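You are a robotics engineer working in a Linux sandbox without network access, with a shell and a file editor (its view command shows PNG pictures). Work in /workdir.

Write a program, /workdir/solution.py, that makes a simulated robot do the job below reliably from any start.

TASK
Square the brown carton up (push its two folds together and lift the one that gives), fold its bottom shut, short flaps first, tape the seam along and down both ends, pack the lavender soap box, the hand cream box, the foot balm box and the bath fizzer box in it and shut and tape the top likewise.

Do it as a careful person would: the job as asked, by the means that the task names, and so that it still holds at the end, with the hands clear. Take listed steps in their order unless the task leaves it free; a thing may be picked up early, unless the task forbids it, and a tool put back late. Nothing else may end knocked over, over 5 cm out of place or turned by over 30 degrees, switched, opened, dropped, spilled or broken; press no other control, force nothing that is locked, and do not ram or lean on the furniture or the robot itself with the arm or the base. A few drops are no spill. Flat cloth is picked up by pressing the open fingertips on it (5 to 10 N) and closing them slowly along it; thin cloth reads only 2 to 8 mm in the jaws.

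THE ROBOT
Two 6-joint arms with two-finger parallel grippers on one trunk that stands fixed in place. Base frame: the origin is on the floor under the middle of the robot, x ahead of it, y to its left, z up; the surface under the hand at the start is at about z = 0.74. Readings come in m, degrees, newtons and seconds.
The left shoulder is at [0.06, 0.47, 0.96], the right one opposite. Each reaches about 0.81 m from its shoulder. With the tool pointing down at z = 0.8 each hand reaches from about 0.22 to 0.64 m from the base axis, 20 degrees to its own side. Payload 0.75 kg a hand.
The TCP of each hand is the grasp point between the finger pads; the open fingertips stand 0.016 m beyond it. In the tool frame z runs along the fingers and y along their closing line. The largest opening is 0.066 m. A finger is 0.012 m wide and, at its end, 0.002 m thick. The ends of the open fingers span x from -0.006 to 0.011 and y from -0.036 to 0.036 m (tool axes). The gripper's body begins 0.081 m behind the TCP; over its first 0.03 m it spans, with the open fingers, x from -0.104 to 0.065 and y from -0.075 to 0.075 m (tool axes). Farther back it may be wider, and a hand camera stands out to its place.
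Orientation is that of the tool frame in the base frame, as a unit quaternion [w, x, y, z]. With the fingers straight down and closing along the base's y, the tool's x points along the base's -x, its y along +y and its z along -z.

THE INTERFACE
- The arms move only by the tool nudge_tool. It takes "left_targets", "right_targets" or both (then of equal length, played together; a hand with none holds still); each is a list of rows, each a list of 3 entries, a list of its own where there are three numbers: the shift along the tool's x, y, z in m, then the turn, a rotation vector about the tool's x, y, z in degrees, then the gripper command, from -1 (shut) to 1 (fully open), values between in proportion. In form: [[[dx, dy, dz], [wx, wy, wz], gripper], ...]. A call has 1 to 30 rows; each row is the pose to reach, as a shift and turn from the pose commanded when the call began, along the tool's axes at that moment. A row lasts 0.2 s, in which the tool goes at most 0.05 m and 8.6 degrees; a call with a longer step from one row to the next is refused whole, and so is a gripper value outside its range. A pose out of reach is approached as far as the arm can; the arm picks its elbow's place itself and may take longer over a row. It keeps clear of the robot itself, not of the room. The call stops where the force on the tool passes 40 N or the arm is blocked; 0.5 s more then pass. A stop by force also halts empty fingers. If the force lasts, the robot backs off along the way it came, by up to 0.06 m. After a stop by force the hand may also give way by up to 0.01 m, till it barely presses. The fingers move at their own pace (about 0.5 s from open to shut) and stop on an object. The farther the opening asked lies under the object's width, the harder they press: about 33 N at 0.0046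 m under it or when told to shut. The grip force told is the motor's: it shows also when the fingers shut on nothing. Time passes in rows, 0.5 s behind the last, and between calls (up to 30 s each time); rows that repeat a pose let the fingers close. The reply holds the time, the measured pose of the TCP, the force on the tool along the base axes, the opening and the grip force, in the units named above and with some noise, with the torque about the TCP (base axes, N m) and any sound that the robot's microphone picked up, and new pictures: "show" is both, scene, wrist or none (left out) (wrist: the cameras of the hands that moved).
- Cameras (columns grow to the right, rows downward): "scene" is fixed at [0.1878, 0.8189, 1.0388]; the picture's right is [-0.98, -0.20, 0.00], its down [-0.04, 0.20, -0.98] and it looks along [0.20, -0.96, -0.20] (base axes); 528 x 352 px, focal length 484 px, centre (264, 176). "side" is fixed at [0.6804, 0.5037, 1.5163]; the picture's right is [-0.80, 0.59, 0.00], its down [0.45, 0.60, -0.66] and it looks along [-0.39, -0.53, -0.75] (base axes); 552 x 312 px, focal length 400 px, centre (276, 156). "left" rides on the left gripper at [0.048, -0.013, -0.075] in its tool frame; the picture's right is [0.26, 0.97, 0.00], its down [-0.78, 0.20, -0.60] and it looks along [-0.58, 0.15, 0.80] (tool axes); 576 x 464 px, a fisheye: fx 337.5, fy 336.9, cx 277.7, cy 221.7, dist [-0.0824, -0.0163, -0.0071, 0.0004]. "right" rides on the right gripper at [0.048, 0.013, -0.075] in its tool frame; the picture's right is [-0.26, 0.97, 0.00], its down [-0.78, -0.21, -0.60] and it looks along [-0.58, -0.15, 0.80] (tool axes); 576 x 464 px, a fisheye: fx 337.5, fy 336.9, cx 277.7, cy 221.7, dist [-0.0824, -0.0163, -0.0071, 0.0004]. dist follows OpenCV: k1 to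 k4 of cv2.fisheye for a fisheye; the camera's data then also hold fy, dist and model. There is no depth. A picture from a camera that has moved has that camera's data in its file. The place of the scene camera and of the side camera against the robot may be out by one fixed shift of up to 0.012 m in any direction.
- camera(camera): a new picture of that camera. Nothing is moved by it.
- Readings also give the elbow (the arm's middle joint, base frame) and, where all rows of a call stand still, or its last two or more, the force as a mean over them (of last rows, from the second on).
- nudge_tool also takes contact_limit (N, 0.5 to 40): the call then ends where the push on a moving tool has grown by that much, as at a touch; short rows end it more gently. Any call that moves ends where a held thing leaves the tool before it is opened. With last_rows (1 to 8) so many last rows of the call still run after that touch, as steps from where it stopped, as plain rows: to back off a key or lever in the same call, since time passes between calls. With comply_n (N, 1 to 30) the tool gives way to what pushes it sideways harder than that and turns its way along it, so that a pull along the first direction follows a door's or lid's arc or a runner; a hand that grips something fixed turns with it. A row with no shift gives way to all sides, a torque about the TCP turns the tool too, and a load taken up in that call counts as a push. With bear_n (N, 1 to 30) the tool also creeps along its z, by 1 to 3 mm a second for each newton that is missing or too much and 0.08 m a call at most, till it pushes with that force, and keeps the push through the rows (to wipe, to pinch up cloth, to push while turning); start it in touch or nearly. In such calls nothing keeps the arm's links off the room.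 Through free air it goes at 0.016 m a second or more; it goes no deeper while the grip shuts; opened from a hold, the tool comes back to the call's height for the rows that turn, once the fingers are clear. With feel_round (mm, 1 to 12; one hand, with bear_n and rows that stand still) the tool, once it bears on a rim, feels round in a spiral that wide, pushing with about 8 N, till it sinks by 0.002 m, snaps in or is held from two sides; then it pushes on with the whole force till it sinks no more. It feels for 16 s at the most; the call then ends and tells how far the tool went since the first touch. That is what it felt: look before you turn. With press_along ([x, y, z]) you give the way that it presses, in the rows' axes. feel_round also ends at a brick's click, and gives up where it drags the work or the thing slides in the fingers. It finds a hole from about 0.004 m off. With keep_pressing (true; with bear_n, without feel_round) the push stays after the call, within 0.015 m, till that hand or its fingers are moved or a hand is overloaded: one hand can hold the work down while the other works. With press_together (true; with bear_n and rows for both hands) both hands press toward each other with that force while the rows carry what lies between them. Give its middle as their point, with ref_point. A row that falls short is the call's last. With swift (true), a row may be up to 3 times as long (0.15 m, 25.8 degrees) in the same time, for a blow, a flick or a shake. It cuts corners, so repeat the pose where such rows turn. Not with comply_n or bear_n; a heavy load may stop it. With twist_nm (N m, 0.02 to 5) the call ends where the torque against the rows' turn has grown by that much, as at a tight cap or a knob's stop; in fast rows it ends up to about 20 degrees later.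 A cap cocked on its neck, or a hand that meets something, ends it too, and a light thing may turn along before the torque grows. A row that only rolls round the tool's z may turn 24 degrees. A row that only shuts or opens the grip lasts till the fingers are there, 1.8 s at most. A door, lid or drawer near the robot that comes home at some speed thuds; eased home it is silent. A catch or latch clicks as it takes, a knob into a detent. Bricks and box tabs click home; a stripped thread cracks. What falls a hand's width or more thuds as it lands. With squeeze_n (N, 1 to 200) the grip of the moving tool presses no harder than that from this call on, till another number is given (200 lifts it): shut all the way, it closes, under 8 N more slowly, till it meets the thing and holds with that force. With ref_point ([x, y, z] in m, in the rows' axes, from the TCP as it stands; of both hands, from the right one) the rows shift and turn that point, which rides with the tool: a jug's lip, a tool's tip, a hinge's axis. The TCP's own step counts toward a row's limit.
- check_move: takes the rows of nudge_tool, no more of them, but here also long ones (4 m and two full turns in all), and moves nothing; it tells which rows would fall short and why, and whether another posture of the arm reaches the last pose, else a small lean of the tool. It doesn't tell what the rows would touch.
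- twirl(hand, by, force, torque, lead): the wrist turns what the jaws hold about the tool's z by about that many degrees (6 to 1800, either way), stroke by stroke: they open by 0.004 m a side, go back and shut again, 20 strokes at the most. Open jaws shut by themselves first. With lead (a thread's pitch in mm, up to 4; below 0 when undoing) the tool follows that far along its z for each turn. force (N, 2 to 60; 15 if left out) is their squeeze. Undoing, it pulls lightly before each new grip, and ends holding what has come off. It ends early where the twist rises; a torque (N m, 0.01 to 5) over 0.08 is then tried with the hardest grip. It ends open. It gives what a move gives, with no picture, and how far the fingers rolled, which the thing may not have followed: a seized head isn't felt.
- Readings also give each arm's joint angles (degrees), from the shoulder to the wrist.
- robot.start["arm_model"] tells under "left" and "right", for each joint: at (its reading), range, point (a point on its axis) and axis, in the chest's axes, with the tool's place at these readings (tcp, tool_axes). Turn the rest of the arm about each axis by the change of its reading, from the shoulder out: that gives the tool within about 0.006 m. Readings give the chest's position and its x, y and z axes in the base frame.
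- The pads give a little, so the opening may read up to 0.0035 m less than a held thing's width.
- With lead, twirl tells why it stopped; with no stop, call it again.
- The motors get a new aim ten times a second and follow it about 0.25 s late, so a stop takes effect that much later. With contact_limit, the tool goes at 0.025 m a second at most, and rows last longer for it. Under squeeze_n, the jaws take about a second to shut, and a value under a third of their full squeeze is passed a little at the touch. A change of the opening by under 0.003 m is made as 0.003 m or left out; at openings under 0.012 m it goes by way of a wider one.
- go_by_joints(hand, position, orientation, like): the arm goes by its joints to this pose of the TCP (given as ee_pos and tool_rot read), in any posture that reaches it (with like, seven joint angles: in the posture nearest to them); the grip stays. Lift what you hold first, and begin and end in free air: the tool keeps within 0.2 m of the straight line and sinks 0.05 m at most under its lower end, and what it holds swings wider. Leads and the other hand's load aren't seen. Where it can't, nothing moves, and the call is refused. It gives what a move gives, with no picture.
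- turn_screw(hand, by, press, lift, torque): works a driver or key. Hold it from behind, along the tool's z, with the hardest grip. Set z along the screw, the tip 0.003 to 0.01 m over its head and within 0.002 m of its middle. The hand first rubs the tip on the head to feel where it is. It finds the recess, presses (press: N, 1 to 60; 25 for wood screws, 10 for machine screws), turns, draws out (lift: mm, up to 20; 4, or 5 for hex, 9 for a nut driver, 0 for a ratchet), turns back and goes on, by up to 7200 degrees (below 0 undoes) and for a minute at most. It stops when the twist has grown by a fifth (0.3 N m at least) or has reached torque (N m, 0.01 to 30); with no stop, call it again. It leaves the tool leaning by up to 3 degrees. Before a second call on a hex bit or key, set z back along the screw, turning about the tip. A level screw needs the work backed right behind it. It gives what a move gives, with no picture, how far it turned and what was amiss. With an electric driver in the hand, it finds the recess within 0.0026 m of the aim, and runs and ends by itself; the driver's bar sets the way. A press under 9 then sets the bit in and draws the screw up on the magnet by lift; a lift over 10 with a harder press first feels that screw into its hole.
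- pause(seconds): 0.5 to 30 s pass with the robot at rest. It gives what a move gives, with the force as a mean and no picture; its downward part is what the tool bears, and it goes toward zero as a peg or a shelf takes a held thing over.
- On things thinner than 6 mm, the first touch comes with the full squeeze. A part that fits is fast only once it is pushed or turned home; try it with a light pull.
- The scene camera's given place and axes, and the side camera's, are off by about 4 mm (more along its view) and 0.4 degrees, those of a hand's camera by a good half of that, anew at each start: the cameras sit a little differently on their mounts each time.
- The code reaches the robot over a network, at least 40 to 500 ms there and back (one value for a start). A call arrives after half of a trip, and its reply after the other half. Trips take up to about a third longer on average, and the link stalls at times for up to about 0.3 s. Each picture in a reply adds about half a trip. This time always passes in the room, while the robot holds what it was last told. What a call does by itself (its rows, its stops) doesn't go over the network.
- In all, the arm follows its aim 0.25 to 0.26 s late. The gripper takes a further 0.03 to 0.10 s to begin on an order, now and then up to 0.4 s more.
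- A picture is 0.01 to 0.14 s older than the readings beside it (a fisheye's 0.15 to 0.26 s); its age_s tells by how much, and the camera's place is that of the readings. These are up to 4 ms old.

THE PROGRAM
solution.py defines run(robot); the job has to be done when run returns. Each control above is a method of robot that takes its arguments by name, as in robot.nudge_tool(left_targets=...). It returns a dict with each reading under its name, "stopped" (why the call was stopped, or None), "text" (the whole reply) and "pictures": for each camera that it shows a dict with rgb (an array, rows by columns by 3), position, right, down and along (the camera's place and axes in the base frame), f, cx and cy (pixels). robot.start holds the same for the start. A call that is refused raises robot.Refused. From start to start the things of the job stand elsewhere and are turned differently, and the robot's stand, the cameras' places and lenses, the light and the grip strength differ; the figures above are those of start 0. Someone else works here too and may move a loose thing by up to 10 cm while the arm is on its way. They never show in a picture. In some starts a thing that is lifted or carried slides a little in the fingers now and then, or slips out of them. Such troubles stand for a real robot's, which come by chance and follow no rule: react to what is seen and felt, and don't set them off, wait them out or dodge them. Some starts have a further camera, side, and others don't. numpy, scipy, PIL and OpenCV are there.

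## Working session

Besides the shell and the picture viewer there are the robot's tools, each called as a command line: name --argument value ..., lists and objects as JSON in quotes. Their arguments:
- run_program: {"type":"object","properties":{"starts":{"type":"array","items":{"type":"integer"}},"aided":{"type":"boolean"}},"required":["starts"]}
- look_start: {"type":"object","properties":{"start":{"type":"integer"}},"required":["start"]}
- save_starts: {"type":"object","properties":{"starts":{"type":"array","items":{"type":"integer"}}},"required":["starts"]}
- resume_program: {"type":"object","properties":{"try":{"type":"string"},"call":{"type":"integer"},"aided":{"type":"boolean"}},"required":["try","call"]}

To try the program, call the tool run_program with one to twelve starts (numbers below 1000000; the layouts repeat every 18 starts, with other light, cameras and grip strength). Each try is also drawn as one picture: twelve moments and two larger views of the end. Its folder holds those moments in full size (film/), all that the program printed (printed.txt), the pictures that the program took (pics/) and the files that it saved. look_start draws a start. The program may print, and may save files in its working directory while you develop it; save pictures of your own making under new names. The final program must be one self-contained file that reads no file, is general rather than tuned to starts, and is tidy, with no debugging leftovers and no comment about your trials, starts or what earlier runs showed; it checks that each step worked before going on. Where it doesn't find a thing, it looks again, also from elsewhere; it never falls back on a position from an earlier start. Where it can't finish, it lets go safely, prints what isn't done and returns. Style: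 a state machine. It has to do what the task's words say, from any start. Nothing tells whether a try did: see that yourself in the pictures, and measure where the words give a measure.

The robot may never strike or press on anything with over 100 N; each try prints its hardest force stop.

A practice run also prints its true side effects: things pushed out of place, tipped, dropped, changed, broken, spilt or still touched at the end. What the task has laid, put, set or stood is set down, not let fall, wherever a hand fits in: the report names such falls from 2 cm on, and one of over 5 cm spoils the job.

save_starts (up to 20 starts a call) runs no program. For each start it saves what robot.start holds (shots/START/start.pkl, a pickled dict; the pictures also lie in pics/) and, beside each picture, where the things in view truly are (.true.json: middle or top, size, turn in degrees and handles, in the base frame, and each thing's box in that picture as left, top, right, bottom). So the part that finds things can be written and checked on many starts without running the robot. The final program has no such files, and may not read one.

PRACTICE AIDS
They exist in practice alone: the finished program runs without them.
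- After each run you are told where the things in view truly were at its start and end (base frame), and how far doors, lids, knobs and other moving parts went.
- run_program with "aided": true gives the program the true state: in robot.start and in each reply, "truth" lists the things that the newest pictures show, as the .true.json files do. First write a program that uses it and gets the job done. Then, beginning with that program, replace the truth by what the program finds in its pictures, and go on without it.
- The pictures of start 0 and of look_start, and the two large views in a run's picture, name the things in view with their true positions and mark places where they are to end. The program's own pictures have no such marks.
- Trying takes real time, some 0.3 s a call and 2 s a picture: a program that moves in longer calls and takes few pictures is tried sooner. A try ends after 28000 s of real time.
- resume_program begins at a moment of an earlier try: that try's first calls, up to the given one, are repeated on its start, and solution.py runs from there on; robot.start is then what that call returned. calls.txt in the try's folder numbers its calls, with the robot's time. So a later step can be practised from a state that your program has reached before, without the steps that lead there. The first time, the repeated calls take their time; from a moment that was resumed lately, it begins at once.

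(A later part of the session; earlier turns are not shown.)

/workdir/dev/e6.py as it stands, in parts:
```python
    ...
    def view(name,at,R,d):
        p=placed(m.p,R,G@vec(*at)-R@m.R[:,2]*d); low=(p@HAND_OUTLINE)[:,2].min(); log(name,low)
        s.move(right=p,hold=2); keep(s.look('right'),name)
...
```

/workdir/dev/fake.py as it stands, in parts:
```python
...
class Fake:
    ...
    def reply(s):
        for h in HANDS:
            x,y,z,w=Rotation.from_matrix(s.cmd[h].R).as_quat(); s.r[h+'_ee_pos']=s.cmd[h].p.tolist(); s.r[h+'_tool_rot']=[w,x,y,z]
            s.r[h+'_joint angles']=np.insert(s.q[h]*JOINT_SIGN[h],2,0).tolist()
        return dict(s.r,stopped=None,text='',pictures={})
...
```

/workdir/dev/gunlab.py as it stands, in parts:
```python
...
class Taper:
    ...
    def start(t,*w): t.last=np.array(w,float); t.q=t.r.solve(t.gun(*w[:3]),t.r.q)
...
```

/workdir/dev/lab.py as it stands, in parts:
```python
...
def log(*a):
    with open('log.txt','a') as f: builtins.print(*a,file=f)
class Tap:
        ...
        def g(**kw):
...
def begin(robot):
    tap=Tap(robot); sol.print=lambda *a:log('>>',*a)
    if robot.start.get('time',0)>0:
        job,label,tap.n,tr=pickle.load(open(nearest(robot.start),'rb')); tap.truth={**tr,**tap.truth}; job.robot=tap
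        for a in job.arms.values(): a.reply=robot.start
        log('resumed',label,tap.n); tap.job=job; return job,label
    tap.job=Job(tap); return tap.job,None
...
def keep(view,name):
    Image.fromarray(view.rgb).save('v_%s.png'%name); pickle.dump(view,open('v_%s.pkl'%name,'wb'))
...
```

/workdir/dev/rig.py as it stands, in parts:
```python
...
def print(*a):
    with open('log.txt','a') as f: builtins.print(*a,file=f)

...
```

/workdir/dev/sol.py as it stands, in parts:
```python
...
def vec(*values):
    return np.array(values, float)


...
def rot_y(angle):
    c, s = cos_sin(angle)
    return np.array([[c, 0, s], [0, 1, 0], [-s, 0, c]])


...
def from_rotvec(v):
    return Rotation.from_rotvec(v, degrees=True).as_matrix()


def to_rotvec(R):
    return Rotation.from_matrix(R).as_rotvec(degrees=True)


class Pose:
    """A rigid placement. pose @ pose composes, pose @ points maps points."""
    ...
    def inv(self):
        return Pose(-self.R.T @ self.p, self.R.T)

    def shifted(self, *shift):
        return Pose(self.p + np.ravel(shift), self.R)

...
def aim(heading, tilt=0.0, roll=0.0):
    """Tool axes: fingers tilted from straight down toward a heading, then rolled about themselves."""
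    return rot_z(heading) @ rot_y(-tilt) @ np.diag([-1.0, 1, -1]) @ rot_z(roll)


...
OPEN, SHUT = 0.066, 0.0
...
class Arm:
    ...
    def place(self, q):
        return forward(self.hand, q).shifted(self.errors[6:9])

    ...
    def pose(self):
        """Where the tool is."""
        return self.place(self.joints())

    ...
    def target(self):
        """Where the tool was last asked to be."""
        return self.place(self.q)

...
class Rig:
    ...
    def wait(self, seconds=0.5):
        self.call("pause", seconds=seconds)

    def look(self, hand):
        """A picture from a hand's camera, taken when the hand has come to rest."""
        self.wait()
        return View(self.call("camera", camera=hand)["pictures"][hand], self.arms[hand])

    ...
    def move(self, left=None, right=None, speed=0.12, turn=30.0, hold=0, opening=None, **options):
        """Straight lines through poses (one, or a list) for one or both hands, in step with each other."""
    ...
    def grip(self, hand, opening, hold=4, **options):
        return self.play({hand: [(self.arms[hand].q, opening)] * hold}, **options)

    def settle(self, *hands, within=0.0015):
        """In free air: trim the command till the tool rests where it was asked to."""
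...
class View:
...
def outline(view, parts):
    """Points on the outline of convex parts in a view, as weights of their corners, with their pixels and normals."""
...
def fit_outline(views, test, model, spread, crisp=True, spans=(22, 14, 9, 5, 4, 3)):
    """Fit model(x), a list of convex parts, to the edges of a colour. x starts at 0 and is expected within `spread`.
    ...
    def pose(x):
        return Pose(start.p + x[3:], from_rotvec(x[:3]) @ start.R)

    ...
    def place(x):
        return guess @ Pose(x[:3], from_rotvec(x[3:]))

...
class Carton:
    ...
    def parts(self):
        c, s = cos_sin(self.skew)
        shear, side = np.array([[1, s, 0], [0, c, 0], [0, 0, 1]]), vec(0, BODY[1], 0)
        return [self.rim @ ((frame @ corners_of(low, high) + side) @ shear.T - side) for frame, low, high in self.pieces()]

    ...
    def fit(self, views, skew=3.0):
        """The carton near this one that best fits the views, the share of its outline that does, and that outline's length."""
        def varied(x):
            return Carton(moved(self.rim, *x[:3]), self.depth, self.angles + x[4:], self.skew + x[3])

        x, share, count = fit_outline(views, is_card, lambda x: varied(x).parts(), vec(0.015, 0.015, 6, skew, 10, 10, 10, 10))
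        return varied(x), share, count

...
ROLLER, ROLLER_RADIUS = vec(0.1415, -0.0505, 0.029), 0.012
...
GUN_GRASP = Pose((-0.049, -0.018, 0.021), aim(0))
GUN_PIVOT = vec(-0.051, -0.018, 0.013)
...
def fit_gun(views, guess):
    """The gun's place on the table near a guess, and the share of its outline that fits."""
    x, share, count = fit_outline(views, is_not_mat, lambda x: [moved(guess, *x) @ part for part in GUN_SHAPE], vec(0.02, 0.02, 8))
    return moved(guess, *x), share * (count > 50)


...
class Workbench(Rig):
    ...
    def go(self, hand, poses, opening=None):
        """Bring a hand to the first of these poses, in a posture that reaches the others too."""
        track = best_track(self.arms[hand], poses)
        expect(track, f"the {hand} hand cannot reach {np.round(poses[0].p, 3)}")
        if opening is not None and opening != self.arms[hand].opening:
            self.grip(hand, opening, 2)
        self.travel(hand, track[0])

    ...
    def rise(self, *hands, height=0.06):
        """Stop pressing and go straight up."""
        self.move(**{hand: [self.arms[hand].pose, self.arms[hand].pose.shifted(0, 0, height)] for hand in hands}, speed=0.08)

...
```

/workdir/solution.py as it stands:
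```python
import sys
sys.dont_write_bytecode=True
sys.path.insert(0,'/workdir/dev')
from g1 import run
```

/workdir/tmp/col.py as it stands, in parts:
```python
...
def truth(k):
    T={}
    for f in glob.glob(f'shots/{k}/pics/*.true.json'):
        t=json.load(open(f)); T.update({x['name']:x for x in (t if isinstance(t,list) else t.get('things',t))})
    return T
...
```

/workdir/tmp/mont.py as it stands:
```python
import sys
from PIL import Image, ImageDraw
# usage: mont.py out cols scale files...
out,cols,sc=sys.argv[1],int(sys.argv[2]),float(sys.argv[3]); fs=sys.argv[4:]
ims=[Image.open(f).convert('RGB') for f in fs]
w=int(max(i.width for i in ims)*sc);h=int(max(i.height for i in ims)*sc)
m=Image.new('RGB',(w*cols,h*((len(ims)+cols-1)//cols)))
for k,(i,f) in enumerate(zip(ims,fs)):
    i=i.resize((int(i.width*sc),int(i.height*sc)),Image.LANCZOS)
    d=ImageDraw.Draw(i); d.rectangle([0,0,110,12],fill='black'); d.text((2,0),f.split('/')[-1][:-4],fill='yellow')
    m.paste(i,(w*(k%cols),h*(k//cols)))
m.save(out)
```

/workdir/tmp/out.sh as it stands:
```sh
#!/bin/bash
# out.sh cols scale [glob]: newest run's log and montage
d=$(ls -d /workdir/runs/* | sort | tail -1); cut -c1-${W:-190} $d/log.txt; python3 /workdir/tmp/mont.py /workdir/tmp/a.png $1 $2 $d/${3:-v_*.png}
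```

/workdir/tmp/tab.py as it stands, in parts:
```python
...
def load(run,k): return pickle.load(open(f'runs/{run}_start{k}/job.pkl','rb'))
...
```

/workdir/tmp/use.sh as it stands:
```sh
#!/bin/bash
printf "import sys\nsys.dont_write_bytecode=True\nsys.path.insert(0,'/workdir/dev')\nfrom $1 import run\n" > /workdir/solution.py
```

View /workdir/tmp/a.png

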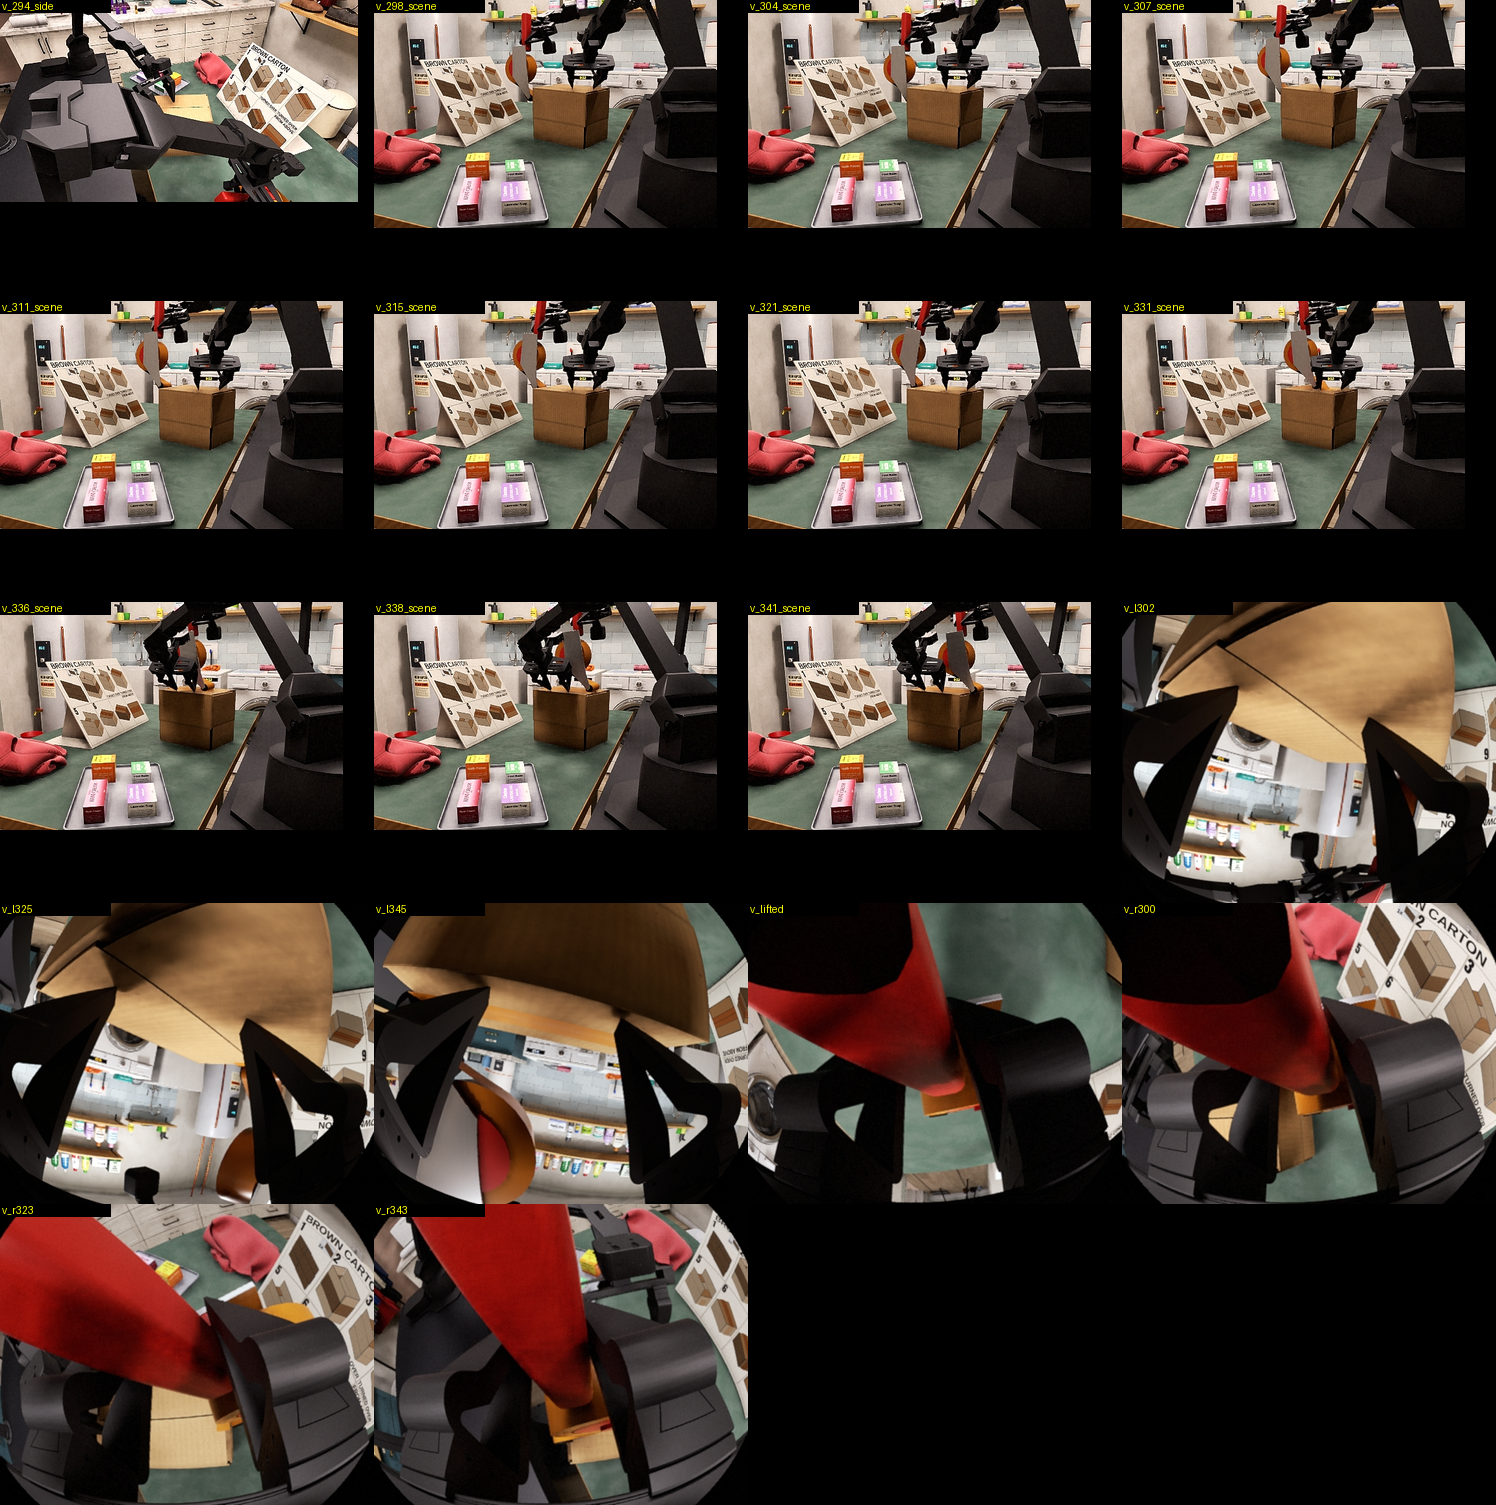

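```bash
cd /workdir; d=runs/057_start1; python3 tmp/mont.py tmp/a.png 2 1.0 $d/v_lifted.png $d/v_r300.png $d/v_r323.png $d/v_r343.png; ls runs/055_start1/pics | head -50 | tr '\n' ' '
```

```text
000_left.json 000_left.png 000_right.json 000_right.png 000_scene.json 000_scene.png 000_side.json 000_side.png 003_left.json 003_left.png 006_right.json 006_right.png 009_left.json 009_left.png 011_right.json 011_right.png 015_left.json 015_left.png 018_right.json 018_right.png 024_right.json 024_right.png 029_right.json 029_right.png 038_right.json 038_right.png 044_right.json 044_right.png 048_right.json 048_right.png 053_right.json 053_right.png 058_right.json 058_right.png 062_right.json 062_right.png 066_right.json 066_right.png 070_right.json 070_right.png 076_left.json 076_left.png 081_left.json 081_left.png 088_left.json 088_left.png 092_left.json 092_left.png 095_left.json 095_left.png 
```

View /workdir/tmp/a.png

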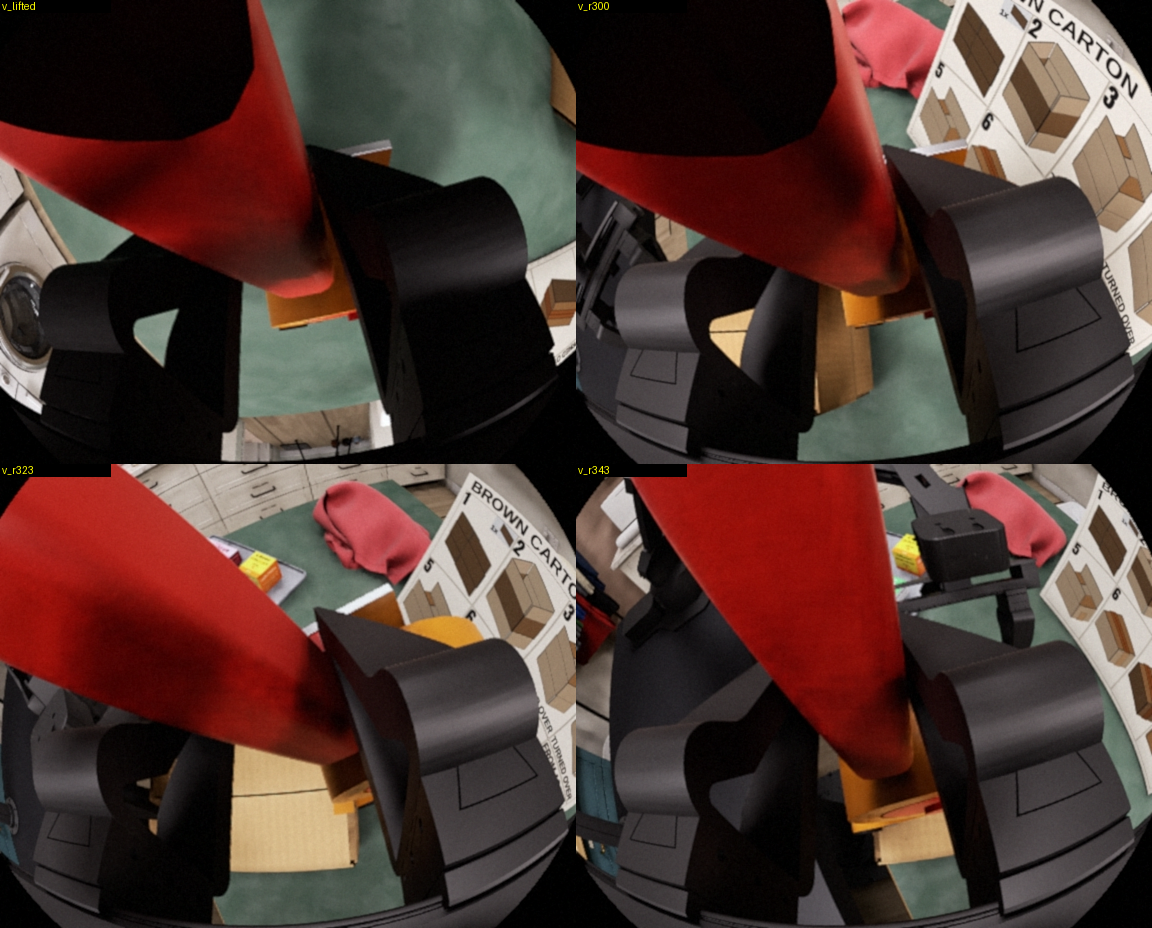

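```bash
cd /workdir && cat > tmp/h1.py <<'EOF'
import sys,glob,pickle; sys.dont_write_bytecode=True; sys.path.insert(0,'/workdir/dev')
from lab import *
j,_,_,tr=pickle.load(open(glob.glob('/workdir/snaps/620.5*')[0],'rb'))
print(j.gun.p,j.gun.yaw,j.right.pose.p,j.right.target.p,j.right.errors, tr['tape gun'])
print(j.right.lens.mount.p)
t=pickle.load(open('/workdir/shots/1/start.pkl','rb'))
import json
for f in glob.glob('/workdir/shots/1/pics/*.true.json'):
    d=json.load(open(f)); d=d if isinstance(d,list) else d.get('things',d)
    for x in d:
        if 'gun' in str(x): print(x)
EOF
python3 tmp/h1.py; ls runs/057_start1/pics | grep png | tr '\n' ' '; f=$(ls runs/057_start1/pics/*right.png | sed -n 1,3p); python3 tmp/mont.py tmp/a.png 3 1.0 $f
```

```text
[ 0.468 -0.437  0.74 ] -0.2734872382396742 [ 0.416 -0.458  0.877] [ 0.419 -0.455  0.881] [ 0.642 -0.055  0.176 -4.191 -3.836 -2.8   -0.017 -0.     0.001  0.003  0.    -0.004 -0.279 -0.122 -0.007] {'name': 'tape gun', 'centre': [0.467, -0.433, 0.85], 'size': [0.307, 0.125, 0.058], 'yaw': -1.0, 'tilt': 37, 'foot_top_z': [0.735, 0.966], 'handles': [[0.392, -0.449, 0.906]]}
[ 0.048  0.013 -0.074]
328_right.png 343_right.png 344_side.png 348_scene.png 350_right.png 352_left.png 354_scene.png 357_scene.png 361_scene.png 365_scene.png 371_scene.png 373_right.png 375_left.png 381_scene.png 386_scene.png 388_scene.png 391_scene.png 393_right.png 395_left.png 
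```

View /workdir/tmp/a.png

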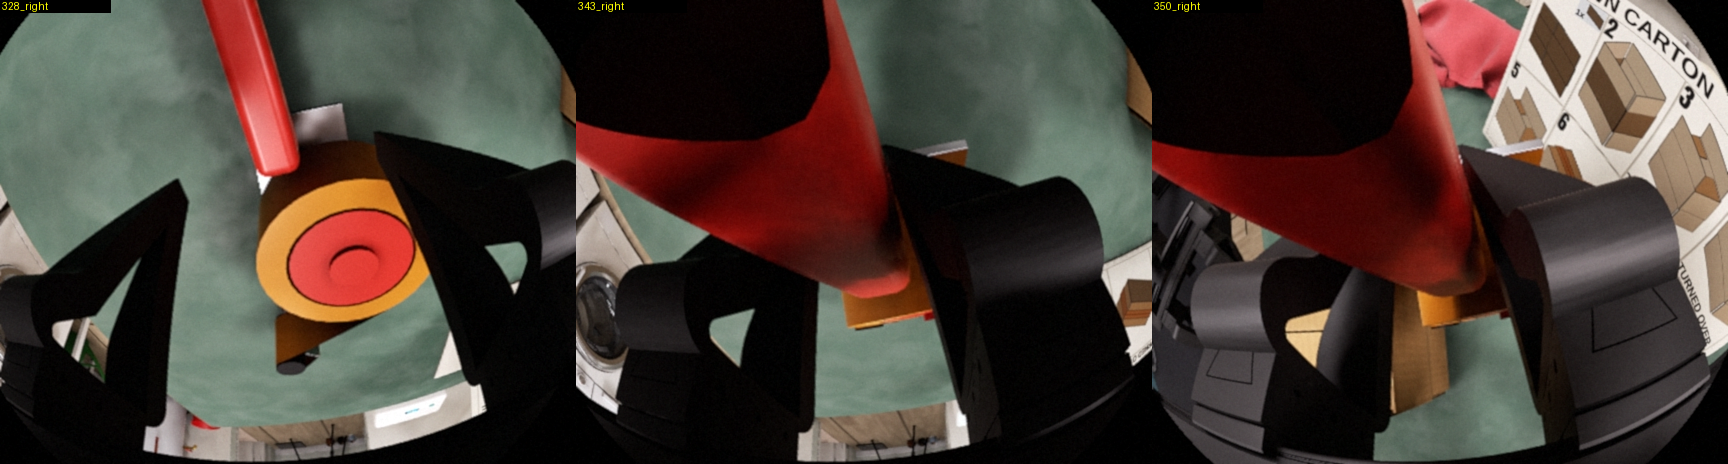

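```bash
cd /workdir && cat > tmp/h2.py <<'EOF'
import sys,glob,pickle,time; sys.dont_write_bytecode=True; sys.path.insert(0,'/workdir/dev')
from lab import *
j,_,_,tr=pickle.load(open(glob.glob('/workdir/snaps/620.5*')[0],'rb'))
def is_deep_red(r,g,b): return (r-1.3*(g+b)-.03)/.1
H=np.array([(x,-0.018+sy*y,0.0295+sz*z) for x in (-0.118,-0.034) for y,z in ((0.011,0.0125),(0.0098,.0153),(0.007,0.0165)) for sy in(-1,1) for sz in(-1,1)])
def hold_of(swivel): return Pose(GUN_PIVOT, rot_y(-swivel)) @ Pose(-GUN_PIVOT) @ GUN_GRASP
def fit_hold(view,tool,hold):
    def varied(x): return Pose(GUN_PIVOT+x[:3],from_rotvec(x[3:]))@Pose(-GUN_PIVOT)@hold
    def model(x): return [view.pose.p+4*(tool@varied(x).inv()@H-view.pose.p)]
    x,share,count=fit_outline([view],is_deep_red,model,vec(.004,.003,.003,2,6,6),spans=(40,30,22,14,9,5,4))
    return varied(x),share,count,model(x)
ims=[]
for n in ('lifted','r300','r323','r343'):
    v=pickle.load(open(f'/workdir/runs/057_start1/v_{n}.pkl','rb'))
    tool=j.right.place(v.joints+j.right.errors[:6]); best=None
    v.clear=np.zeros_like(v.clear); cv2.circle(v.clear,tuple(int(c) for c in v.centre),305,1,-1); v.clear[:2]=0; v.clear[:,:2]=0
    for s in (24,29,33,37):
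        t0=time.time(); h,share,count,m=fit_hold(v,tool,hold_of(s)); g=h.inv()
        d=hold_of(0).inv().R.T@g.R
        print(n,s,'share %.2f n %d'%(share,count),'rot',np.round(to_rotvec(d),1),'roller',np.round(1e3*(g@ROLLER)),'pivot',np.round(1e3*(g@GUN_PIVOT),1),'%.1fs'%(time.time()-t0))
        if best is None or share*count>best[0]: best=(share*count,m)
    im=v.rgb.copy()
    for p in outline(v,best[1])[1]: cv2.circle(im,(int(p[0]),int(p[1])),1,(0,255,255),-1)
    ims.append(im)
print('nominal 37',np.round(1e3*(hold_of(37).inv()@ROLLER)),np.round(1e3*(hold_of(37).inv()@GUN_PIVOT),1))
Image.fromarray(np.vstack([np.hstack(ims[:2]),np.hstack(ims[2:])])).save('/workdir/tmp/a.png')
EOF
python3 tmp/h2.py
```

```text
lifted 24 share 0.36 n 151 rot [-0.8 28.6  1. ] roller [-172.  -28.   78.] pivot [5.  2.1 0.5] 0.1s
lifted 29 share 0.37 n 169 rot [-5.2 28.   2.9] roller [-181.  -26.   80.] pivot [-1.2 -0.1  5.3] 0.1s
lifted 33 share 0.35 n 182 rot [-4.5 28.5  2.6] roller [-184.  -26.   84.] pivot [-5.1  0.2  7.8] 0.1s
lifted 37 share 0.32 n 167 rot [-0.5 28.7  1.2] roller [-178.  -27.   83.] pivot [-1.1  2.3  5. ] 0.1s
r300 24 share 0.45 n 164 rot [-3.4 12.5  6.5] roller [-196.  -12.   30.] pivot [-2.2 -0.7  5.2] 0.1s
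r300 29 share 0.59 n 170 rot [-4.9 33.2  5.5] roller [-170.  -19.   99.] pivot [ 2.8 -1.5  8.1] 0.1s
r300 33 share 0.57 n 168 rot [-5.5 33.3  5.5] roller [-168.  -20.   98.] pivot [ 4.4 -1.7  7.1] 0.1s
r300 37 share 0.57 n 176 rot [-7.8 33.8  5.3] roller [-172.  -22.  101.] pivot [ 0.1 -2.   9.8] 0.1s
r323 24 share 0.69 n 182 rot [-7.1 28.2 18.7] roller [-174.   23.   86.] pivot [ 3.5 -2.8  8.1] 0.1s
r323 29 share 0.73 n 182 rot [-1.6 29.2 17.2] roller [-180.   24.   94.] pivot [-3.2 -0.1 13. ] 0.1s
r323 33 share 0.72 n 182 rot [-1.9 29.1 17.3] roller [-180.   24.   93.] pivot [-3.  -0.2 12.9] 0.1s
r323 37 share 0.73 n 182 rot [-1.6 29.1 17.2] roller [-180.   24.   94.] pivot [-3.2 -0.1 13. ] 0.1s
r343 24 share 0.74 n 137 rot [-6.6 26.1 -1.2] roller [-172.  -41.   72.] pivot [ 8.  -1.7  5.6] 0.1s
r343 29 share 0.81 n 133 rot [-2.8 25.8 -2. ] roller [-172.  -40.   74.] pivot [7.8 0.2 6.2] 0.1s
r343 33 share 0.79 n 142 rot [-2.3 25.9 -2.1] roller [-175.  -40.   76.] pivot [4.  0.2 8. ] 0.1s
r343 37 share 0.49 n 164 rot [ 6.9 36.6 -3.5] roller [-157.  -34.  111.] pivot [3.3 3.8 5.1] 0.1s
nominal 37 [-161.  -32.  111.] [2. 0. 8.]
```

View /workdir/tmp/a.png

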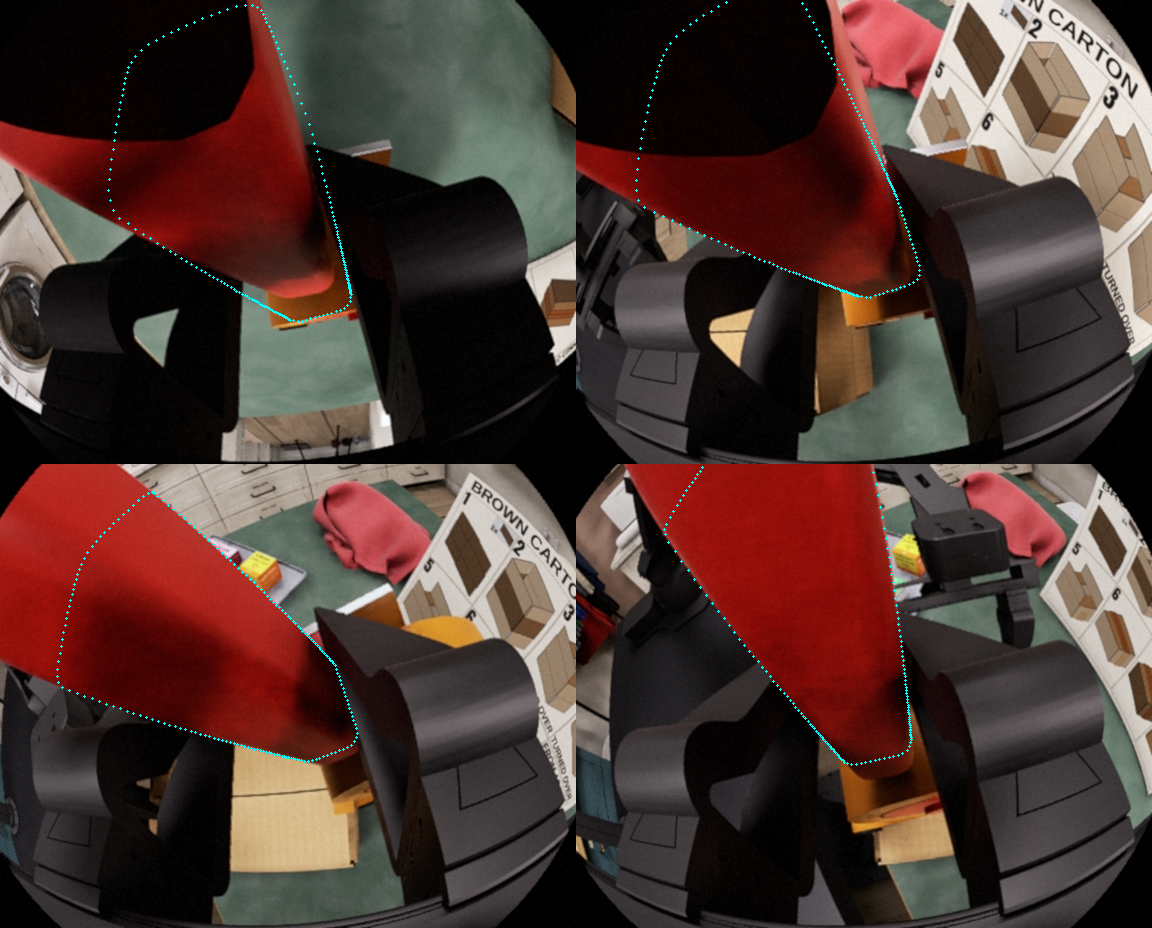

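```bash
cd /workdir && grep -n "\-\.058\|-0.058\|GUN_GRASP\|s.hold\b.*=" dev/e*.py dev/sol_old.py | cut -c1-260 | head -20; cat dev/e19.py | cut -c1-260; grep -h "tilt" runs/013_start1/log.txt runs/033_start1/log.txt runs/051_start1/log.txt | cut -c1-220 | head -30
```

```text
dev/e18.py:5:    grasp=placed(vec(0.003,0,-.009),aim(0,0),vec(-.058,-.018,.029))
dev/e19.py:22:    s.hold=hold; snap(s,'stroke')
dev/e20.py:5:    s,label=begin(robot); hold=s.hold; r=s.right
dev/e21.py:11:    s,label=begin(robot); hold=s.hold; r=s.right
dev/e21.py:21:    L=lambda z,f=0:s.left.pushing(placed(FINGERTIP,aim(-90,45,0),U@vec(0,-.058,.007+z)),vec(0,0,-f))
dev/e24.py:6:    s.move(left=[L(0,-.058,.02),L(-.02,0,.02)],speed=.06); s.move(left=L(-.02,0,0,20),speed=.04,hold=1); st(s,'held')
dev/e35.py:34:    s.move(right=Tg.shifted(0,0,.12),speed=.05,hold=2); del s.things['tape gun']; r.load=hold.inv()@GUN_POINTS; s.hold=hold; r.trim=np.zeros(6)
dev/e36.py:31:    Tg=s.G@GUN_GRASP; s.go('right',[Tg.shifted(0,0,.14),Tg]); s.move(right=Tg,speed=.05,hold=1); s.grip('right',OPEN,3); r.load=np.zeros((0,3)); s.move(right=Tg.shifted(0,0,.1))
dev/e7.py:6:def gtruth(s,hold,tag=''):
dev/e7.py:11:    hold=placed(vec(0.003,0,-.009),aim(0,0),vec(-.058,-.018,.029))   # tool in gun frame
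dev/e7.py:22:    s.hold=hold; snap(s,'held')
dev/e8.py:15:    s.hold=hold; snap(s,'laid')
dev/sol_old.py:724:    (0.003, (-0.037, 0.037), 0.016), (-0.025, (-0.058, 0.058), -0.05), (0.032, (-0.058, 0.058), -0.05),
dev/sol_old.py:805:GUN_GRASP = placed(vec(0.003, 0, -0.009), aim(0), vec(-0.058, -0.018, 0.029))
dev/sol_old.py:806:GUN_HOLD = Pose((-0.057, -0.018, 0.012), rot_y(-28)) @ Pose((0.057, 0.018, -0.012)) @ GUN_GRASP
from lab import *
from e15 import upframe
from e18 import gun_hold
from e7 import gun_at, ROLLER
GUN_POINTS=np.vstack([block_points(*c,.03) for c in (((-.154,-.03,.01),(-.03,-.007,.048)),((-.02,-.047,0),(.09,.063,.058)),((.09,-.063,0),(.154,-.025,.058)))])
def run(robot):
    s,label=begin(robot); truth_things(s)
    box=s.box; U=upframe(box); s.things['carton']=[Block(box,(-.104,-.074,-.1),(.104,.074,.121))]
    G=on_table(.47-.003,-.43-.008,0); grasp,hold=gun_hold(); T=G@grasp
    s.grip('right',OPEN,1); s.go('right',[T@Pose((0,0,-.08)),T]); s.settle('right')
    s.move(right=T,speed=.05); s.settle('right'); s.grip('right',SHUT,6); st(s,'gripped')
    s.move(right=T.shifted(0,0,.12),speed=.05,hold=2); st(s,'lifted'); s.wait(1); st(s)
    del s.things['tape gun']; s.right.load=hold.inv()@GUN_POINTS
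    P=lambda x,z,psi:gun_at(U@vec(x,0,z),U.yaw,psi)@hold
    s.go('right',[P(-.15,-.03,-4),P(-.116,-.04,0),P(-.1,.016,-20)]); s.wait(); st(s,'ready'); log(s.right.q)
    s.settle('right'); st(s,'settled'); log(s.right.trim)
    RL=aim(-50,38,0)
    L=lambda x,z,f=0:s.left.pushing(placed(FINGERTIP,RL,U@vec(x,0,.007+z)),vec(0,0,-f))
    s.grip('left',OPEN,1); s.go('left',[L(.06,.07),L(.06,0)]); s.settle('left')
    s.move(left=[L(.06,.03,3),L(.06,0,14)],speed=.04,hold=1); st(s,'held'); truth_box(s)
    pic(s,'left'); pic(s,'right'); log(s.robot.truth['tape gun']); g=s.right.pose@hold.inv(); log(g@vec(0,0,.029)+(.003,.008,0),g@vec(-.094,-.018,.029)+(.003,.008,0))
    s.hold=hold; snap(s,'stroke')
   gun gripped fresh {'name': 'tape gun', 'centre': [0.47, -0.43, 0.769], 'size': [0.307, 0.125, 0.058], 'yaw': 0.0, 'tilt': 0, 'foot_top_z': [0.74, 0.798], 'handles': [[0.377, -0.448, 0.769]]} 
   gun lifted fresh {'name': 'tape gun', 'centre': [0.469, -0.432, 0.835], 'size': [0.307, 0.125, 0.058], 'yaw': 0.0, 'tilt': 29, 'foot_top_z': [0.731, 0.938], 'handles': [[0.388, -0.449, 0.881]]} 
   gun upright fresh {'name': 'tape gun', 'centre': [0.451, -0.213, 0.987], 'size': [0.307, 0.125, 0.058], 'yaw': -38.0, 'tilt': 114, 'foot_top_z': [0.824, 1.149], 'handles': [[0.406, -0.164, 1.055]]} 
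{'name': 'tape gun', 'centre': [0.555, -0.035, 1.019], 'size': [0.307, 0.125, 0.058], 'yaw': 62.0, 'tilt': 96, 'foot_top_z': [0.859, 1.178], 'handles': [[0.533, -0.046, 1.11]]}
```

```bash
cd /workdir && cat > dev/g2.py <<'EOF'
from lab import *
def held(s,tag):
    v=s.look('right'); keep(v,'%03d'%s.robot.n); t=s.robot.truth['tape gun']; T=s.right.pose.shifted(-s.gauge).inv()
    c,h=T@np.array(t['centre']),T@np.array(t['handles'][0]); d=h-c
    log('#%d'%s.robot.n,tag,'tilt',t['tilt'],'yaw',t['yaw'],'centre',np.round(1e3*c),'handle',np.round(1e3*h),'swivel %.1f'%np.degrees(np.arctan2(-d[2],d[0])),'w %.1f f %.0f'%(1e3*s.right.width,s.right.reply['right_gripper_force']))
def run(robot):
    s,label=begin(robot); r=s.right; s.gauge=vec(-.002,-.007,0)
    for gx,gz in ((-.045,.021),(-.055,.021),(-.062,.021),(-.049,.029)):
        G=Pose((gx,-.018,gz),aim(0)); g=s.gun@G
        s.go('right',[g.shifted(0,0,.09),g],OPEN); s.gun=fit_gun([s.look('right')],s.gun)[0]; t=s.robot.truth['tape gun']; s.gauge=(s.gun.p-t['centre'])*(1,1,0); g=s.gun@G
        log('grasp',gx,gz,'gauge',s.gauge,t['centre'],t['yaw'])
        s.move(right=g.shifted(0,0,.04),speed=.06,opening=.05); s.settle('right'); s.move(right=g,speed=.04); s.settle('right'); s.grip('right',SHUT,6); held(s,'gripped')
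        s.move(right=g.shifted(0,0,.14),speed=.05,hold=2); held(s,'lifted'); s.wait(4); held(s,'4s')
        s.grip('right',SHUT,8,squeeze_n=15); held(s,'soft'); s.grip('right',SHUT,6,squeeze_n=200); held(s,'hard')
        s.move(right=g,speed=.05,hold=1); s.grip('right',.05,3); s.rise('right',height=.09)
EOF
bash tmp/use.sh g2
```

```text
(no output)
```

resume_program --try "056_start1" --call 275 --aided true

```text
start 1: the program ran to its end; ended at 778 s after 114 calls; force stops 0; side effects: care carton back bottom is still touched; care carton front bottom is still touched; picture: runs/058_start1/film.png
truly, at the start (base frame, m): brown carton middle [0.446, -0.038, 0.742], turned -105.0 degrees; lavender soap box middle [0.355, 0.338, 0.759], turned -62.0 degrees; brown carton inside top [0.403, -0.027, 0.813], turned -105.0 degrees; hand cream box middle [0.432, 0.373, 0.761], turned -62.0 degrees; foot balm box middle [0.416, 0.214, 0.758], turned -62.0 degrees; bath fizzer box middle [0.494, 0.247, 0.769], turned -62.0 degrees; brown carton left bottom flap middle [0.374, 0.012, 0.748], turned to 0.0 degrees (shut 90.0, open 0.0); brown carton front bottom flap middle [0.362, -0.016, 0.742], turned to 0.0 degrees (shut 90.0, open 0.0); brown carton left wall middle [0.454, -0.009, 0.748], turned to 2.0 degrees (shut 90.0, open 0.0); brown carton back bottom flap middle [0.327, -0.152, 0.751], turned to 0.0 degrees (shut 90.0, open 0.0); brown carton back wall middle [0.41, -0.174, 0.751], turned to 178.0 degrees (shut 90.0, open 0.0); brown carton right bottom flap middle [0.323, -0.182, 0.744], turned to -0.0 degrees (shut 90.0, open 0.0); brown carton left top flap middle [0.533, -0.03, 0.748], turned to 0.0 degrees (shut 90.0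, open 0.0); brown carton front top flap middle [0.529, -0.06, 0.742], turned to 0.0 degrees (shut 90.0, open 0.0); brown carton right wall middle [0.402, -0.203, 0.744], turned to 2.0 degrees (shut 90.0, open 0.0); brown carton back top flap middle [0.494, -0.196, 0.751], turned to 0.0 degrees (shut 90.0, open 0.0)
truly, at the end (base frame, m): brown carton middle [0.361, -0.17, 0.861], turned -17.0 degrees; lavender soap box middle [0.354, 0.38, 0.759], turned -62.0 degrees; brown carton inside top [0.382, -0.101, 0.906], turned -17.0 degrees; hand cream box middle [0.432, 0.416, 0.761], turned -62.0 degrees; foot balm box middle [0.416, 0.257, 0.758], turned -62.0 degrees; bath fizzer box middle [0.494, 0.29, 0.769], turned -62.0 degrees; brown carton left bottom flap middle [0.319, -0.083, 0.899], turned to 105.0 degrees (shut 90.0, open 0.0); brown carton back bottom flap middle [0.396, -0.068, 0.912], turned to 90.8 degrees (shut 90.0, open 0.0); brown carton front bottom flap middle [0.372, -0.136, 0.911], turned to 91.0 degrees (shut 90.0, open 0.0); brown carton left wall middle [0.287, -0.072, 0.861], turned to 88.6 degrees (shut 90.0, open 0.0); brown carton back wall middle [0.406, -0.034, 0.861], turned to 91.4 degrees (shut 90.0, open 0.0); tape gun middle [0.469, -0.439, 0.769], turned -3.0 degrees; brown carton right bottom flap middle [0.448, -0.121, 0.903], turned to 99.1 degrees (shut 90.0, open 0.0); brown carton left top flap middle [0.287, -0.072, 0.779], turned to -0.0 degrees (shut 90.0, open 0.0); brown carton back top flap middle [0.406, -0.034, 0.775], turned to 1.1 degrees (shut 90.0, open 0.0); brown carton front top flap middle [0.361, -0.17, 0.775], turned to 0.3 degrees (shut 90.0, open 0.0)
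truly, parts that move: brown carton left bottom flap turns from 90 (shut) to 0 (open) degrees: 0 at the start, 0 to 105.6 on the way, 105 at the end; brown carton front bottom flap turns from 90 (shut) to 0 (open) degrees: 0 at the start, 0 to 91 on the way, 91 at the end; brown carton left wall turns from 90 (shut) to 0 (open) degrees: 2 at the start, 2 to 88.6 on the way, 88.6 at the end; brown carton back bottom flap turns from 90 (shut) to 0 (open) degrees: 0 at the start, 0 to 90.8 on the way, 90.8 at the end; brown carton back wall turns from 90 (shut) to 0 (open) degrees: 178 at the start, 91.4 to 178 on the way, 91.4 at the end; brown carton right bottom flap turns from 90 (shut) to 0 (open) degrees: -0 at the start, -0 to 99.1 on the way, 99.1 at the end; brown carton left top flap turns from 90 (shut) to 0 (open) degrees: 0 at the start, 0 to 0 on the way, -0 at the end; brown carton front top flap turns from 90 (shut) to 0 (open) degrees: 0 at the start, 0 to 1 on the way, 0.3 at the end
```

```bash
cd /workdir && W=200 tmp/out.sh 5 0.45 'v_*.png'
```

```text
resumed fetch_gun 275
grasp -0.045 0.021 gauge [-0.003 -0.007 -0.   ] [0.47, -0.43, 0.769] 0.0
#290 gripped tilt 0 yaw 0.0 centre [-46.  18.  -8.] handle [47. -1. -8.] swivel -0.0 w 21.8 f 22
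#293 lifted tilt 36 yaw -1.0 centre [-48.  18.  21.] handle [ 30.   0. -32.] swivel 34.3 w 21.8 f 22
#296 4s tilt 36 yaw -1.0 centre [-47.  18.  21.] handle [ 29.   0. -33.] swivel 34.6 w 21.8 f 22
#299 soft tilt 36 yaw -1.0 centre [-47.  18.  22.] handle [ 29.   0. -31.] swivel 34.8 w 22.0 f 12
#302 hard tilt 36 yaw -1.0 centre [-47.  18.  21.] handle [ 29.   0. -32.] swivel 34.9 w 21.8 f 22
grasp -0.055 0.021 gauge [-0.007 -0.007 -0.   ] [0.469, -0.431, 0.769] -1.0
#314 gripped tilt 0 yaw -1.0 centre [-55.  17.  -9.] handle [39. -1. -9.] swivel -0.3 w 21.8 f 22
#317 lifted tilt 36 yaw -2.0 centre [-53.  18.  29.] handle [ 24.  -0. -24.] swivel 35.0 w 21.8 f 22
#320 4s tilt 36 yaw -2.0 centre [-53.  17.  29.] handle [ 23.  -0. -25.] swivel 35.2 w 21.8 f 22
#323 soft tilt 36 yaw -2.0 centre [-53.  17.  29.] handle [ 24.   0. -24.] swivel 34.7 w 21.8 f 14
#326 hard tilt 36 yaw -2.0 centre [-53.  17.  29.] handle [ 24.   0. -25.] swivel 34.8 w 21.8 f 21
grasp -0.062 0.021 gauge [-0.003 -0.008 -0.   ] [0.468, -0.433, 0.769] -2.0
#344 gripped tilt 0 yaw -2.0 centre [-63.  17.  -8.] handle [31. -0. -9.] swivel 0.3 w 21.8 f 22
#347 lifted tilt 37 yaw -3.0 centre [-60.  17.  33.] handle [ 16.  -0. -22.] swivel 35.4 w 21.8 f 22
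#350 4s tilt 36 yaw -3.0 centre [-60.  17.  33.] handle [ 16.  -0. -22.] swivel 35.7 w 21.8 f 22
#353 soft tilt 37 yaw -3.0 centre [-60.  17.  33.] handle [ 16.  -0. -22.] swivel 35.5 w 21.8 f 14
#356 hard tilt 36 yaw -3.0 centre [-60.  17.  33.] handle [ 16.  -1. -22.] swivel 35.7 w 21.8 f 22
grasp -0.049 0.029 gauge [-0.003 -0.007 -0.   ] [0.468, -0.436, 0.769] -3.0
#374 gripped tilt 0 yaw -3.0 centre [-50.  19.  -1.] handle [43. -1. -1.] swivel -0.3 w 21.8 f 22
#377 lifted tilt 41 yaw -4.0 centre [-46.  17.  36.] handle [ 26.   0. -24.] swivel 40.1 w 21.8 f 22
#380 4s tilt 41 yaw -4.0 centre [-46.  18.  36.] handle [ 26.   0. -24.] swivel 39.4 w 21.8 f 22
#383 soft tilt 41 yaw -4.0 centre [-46.  18.  35.] handle [ 26.  -0. -24.] swivel 39.6 w 22.0 f 13
#386 hard tilt 41 yaw -4.0 centre [-46.  18.  36.] handle [ 26.   1. -25.] swivel 40.0 w 21.8 f 22
```

View /workdir/tmp/a.png

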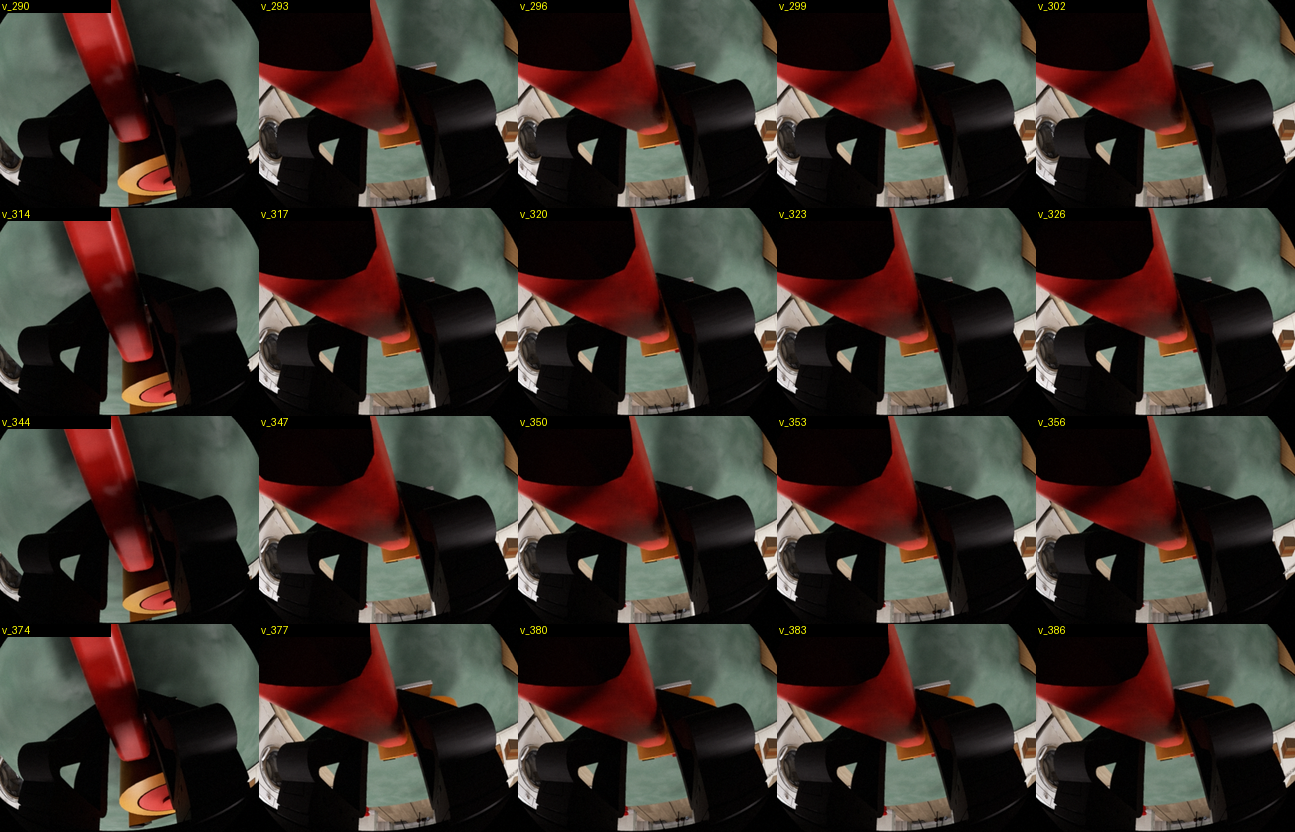

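```bash
cd /workdir && cat > tmp/h3.py <<'EOF'
import sys,glob,pickle,time; sys.dont_write_bytecode=True; sys.path.insert(0,'/workdir/dev')
from lab import *
import os
for f in sorted(glob.glob('/workdir/snaps/*.pkl'),key=os.path.getmtime):
    try: j,l,n,tr=pickle.load(open(f,'rb'))
    except Exception as e: continue
    r=j.arms['right'].reply
    if .015<r['right_width']<.03: print(l,n,r['time'],r['right_width'],r['right_gripper_force'],tr.get('tape gun',{}).get('tilt'))
EOF
python3 tmp/h3.py; tail -5 runs/058_start1/calls.txt | cut -c1-300
```

```text
held 77 178.7 0.0218 21.6 113
laid 91 195.6 0.0218 21.9 88
turn 82 198.8 0.0279 0.6 0
popped 70 165.6 0.0297 6.6 0
stroke 256 494.7 0.0218 21.8 96
half 269 514.8 0.0233 22.0 90
end 287 557.1 0.0224 22.3 90
down 295 571.9 0.022 21.8 89
taped 306 590.9 0.0222 22.3 94
down 304 585.7 0.0235 22.0 83
taped 315 604.4 0.0222 21.2 90
down 303 585.3 0.0229 22.3 92
taped 314 603.2 0.0229 22.5 101
down 304 584.7 0.0233 22.0 85
down 319 605.5 0.0224 22.0 95
stroke 547 1032.9 0.0218 22.0 0
end 561 1066.9 0.0218 21.5 111
end 582 1092.0 0.0218 21.7 97
tape 295 620.5 0.0218 22.2 37
tape_end 346 694.0 0.0218 22.1 88
385 769.8 s pause
386 770.1 s camera
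387 774.4 s nudge_tool
388 776.0 s nudge_tool
389 778.3 s nudge_tool
```

```bash
cd /workdir; cat > tmp/c5.py <<'EOF'
import sys,glob,pickle,time; sys.dont_write_bytecode=True; sys.path.insert(0,'/workdir/dev')
from lab import *
ims=[]
for n in (211,260):
    c,views,tr=pickle.load(open(f'/workdir/runs/056_start1/fit_{n}.pkl','rb'))
    r=c.fit(views)[0]; print(n,r.rim.p,r.rim.yaw,r.skew)
    for v in views:
        s,sh,cnt=r.fit([v]); print('  ',v.hand,s.rim.p,'%.1f %.1f %.2f'%(s.rim.yaw,s.skew,sh))
        im=np.clip(255*(v.rgb/255.)**.7,0,255).astype(np.uint8)
        for p in outline(v,r.parts())[1]: cv2.circle(im,(int(round(p[0])),int(round(p[1]))),1,(255,0,0),-1)
        ims.append(im)
Image.fromarray(np.vstack([np.hstack(ims[:2]),np.hstack(ims[2:])])).resize((1500,1208),Image.LANCZOS).save('/workdir/tmp/a.png')
EOF
python3 tmp/c5.py
```

```text
211 [ 0.381 -0.095  0.911] -71.30428648815366 0.44689730811135164
   left [ 0.381 -0.1    0.911] -71.4 0.9 0.69
   right [ 0.378 -0.093  0.911] -70.8 1.8 0.74
260 [ 0.389 -0.111  0.911] 164.26926942730177 2.059653625983878
   left [ 0.389 -0.111  0.911] 164.2 2.0 0.73
   right [ 0.389 -0.115  0.911] 165.3 3.4 0.76
```

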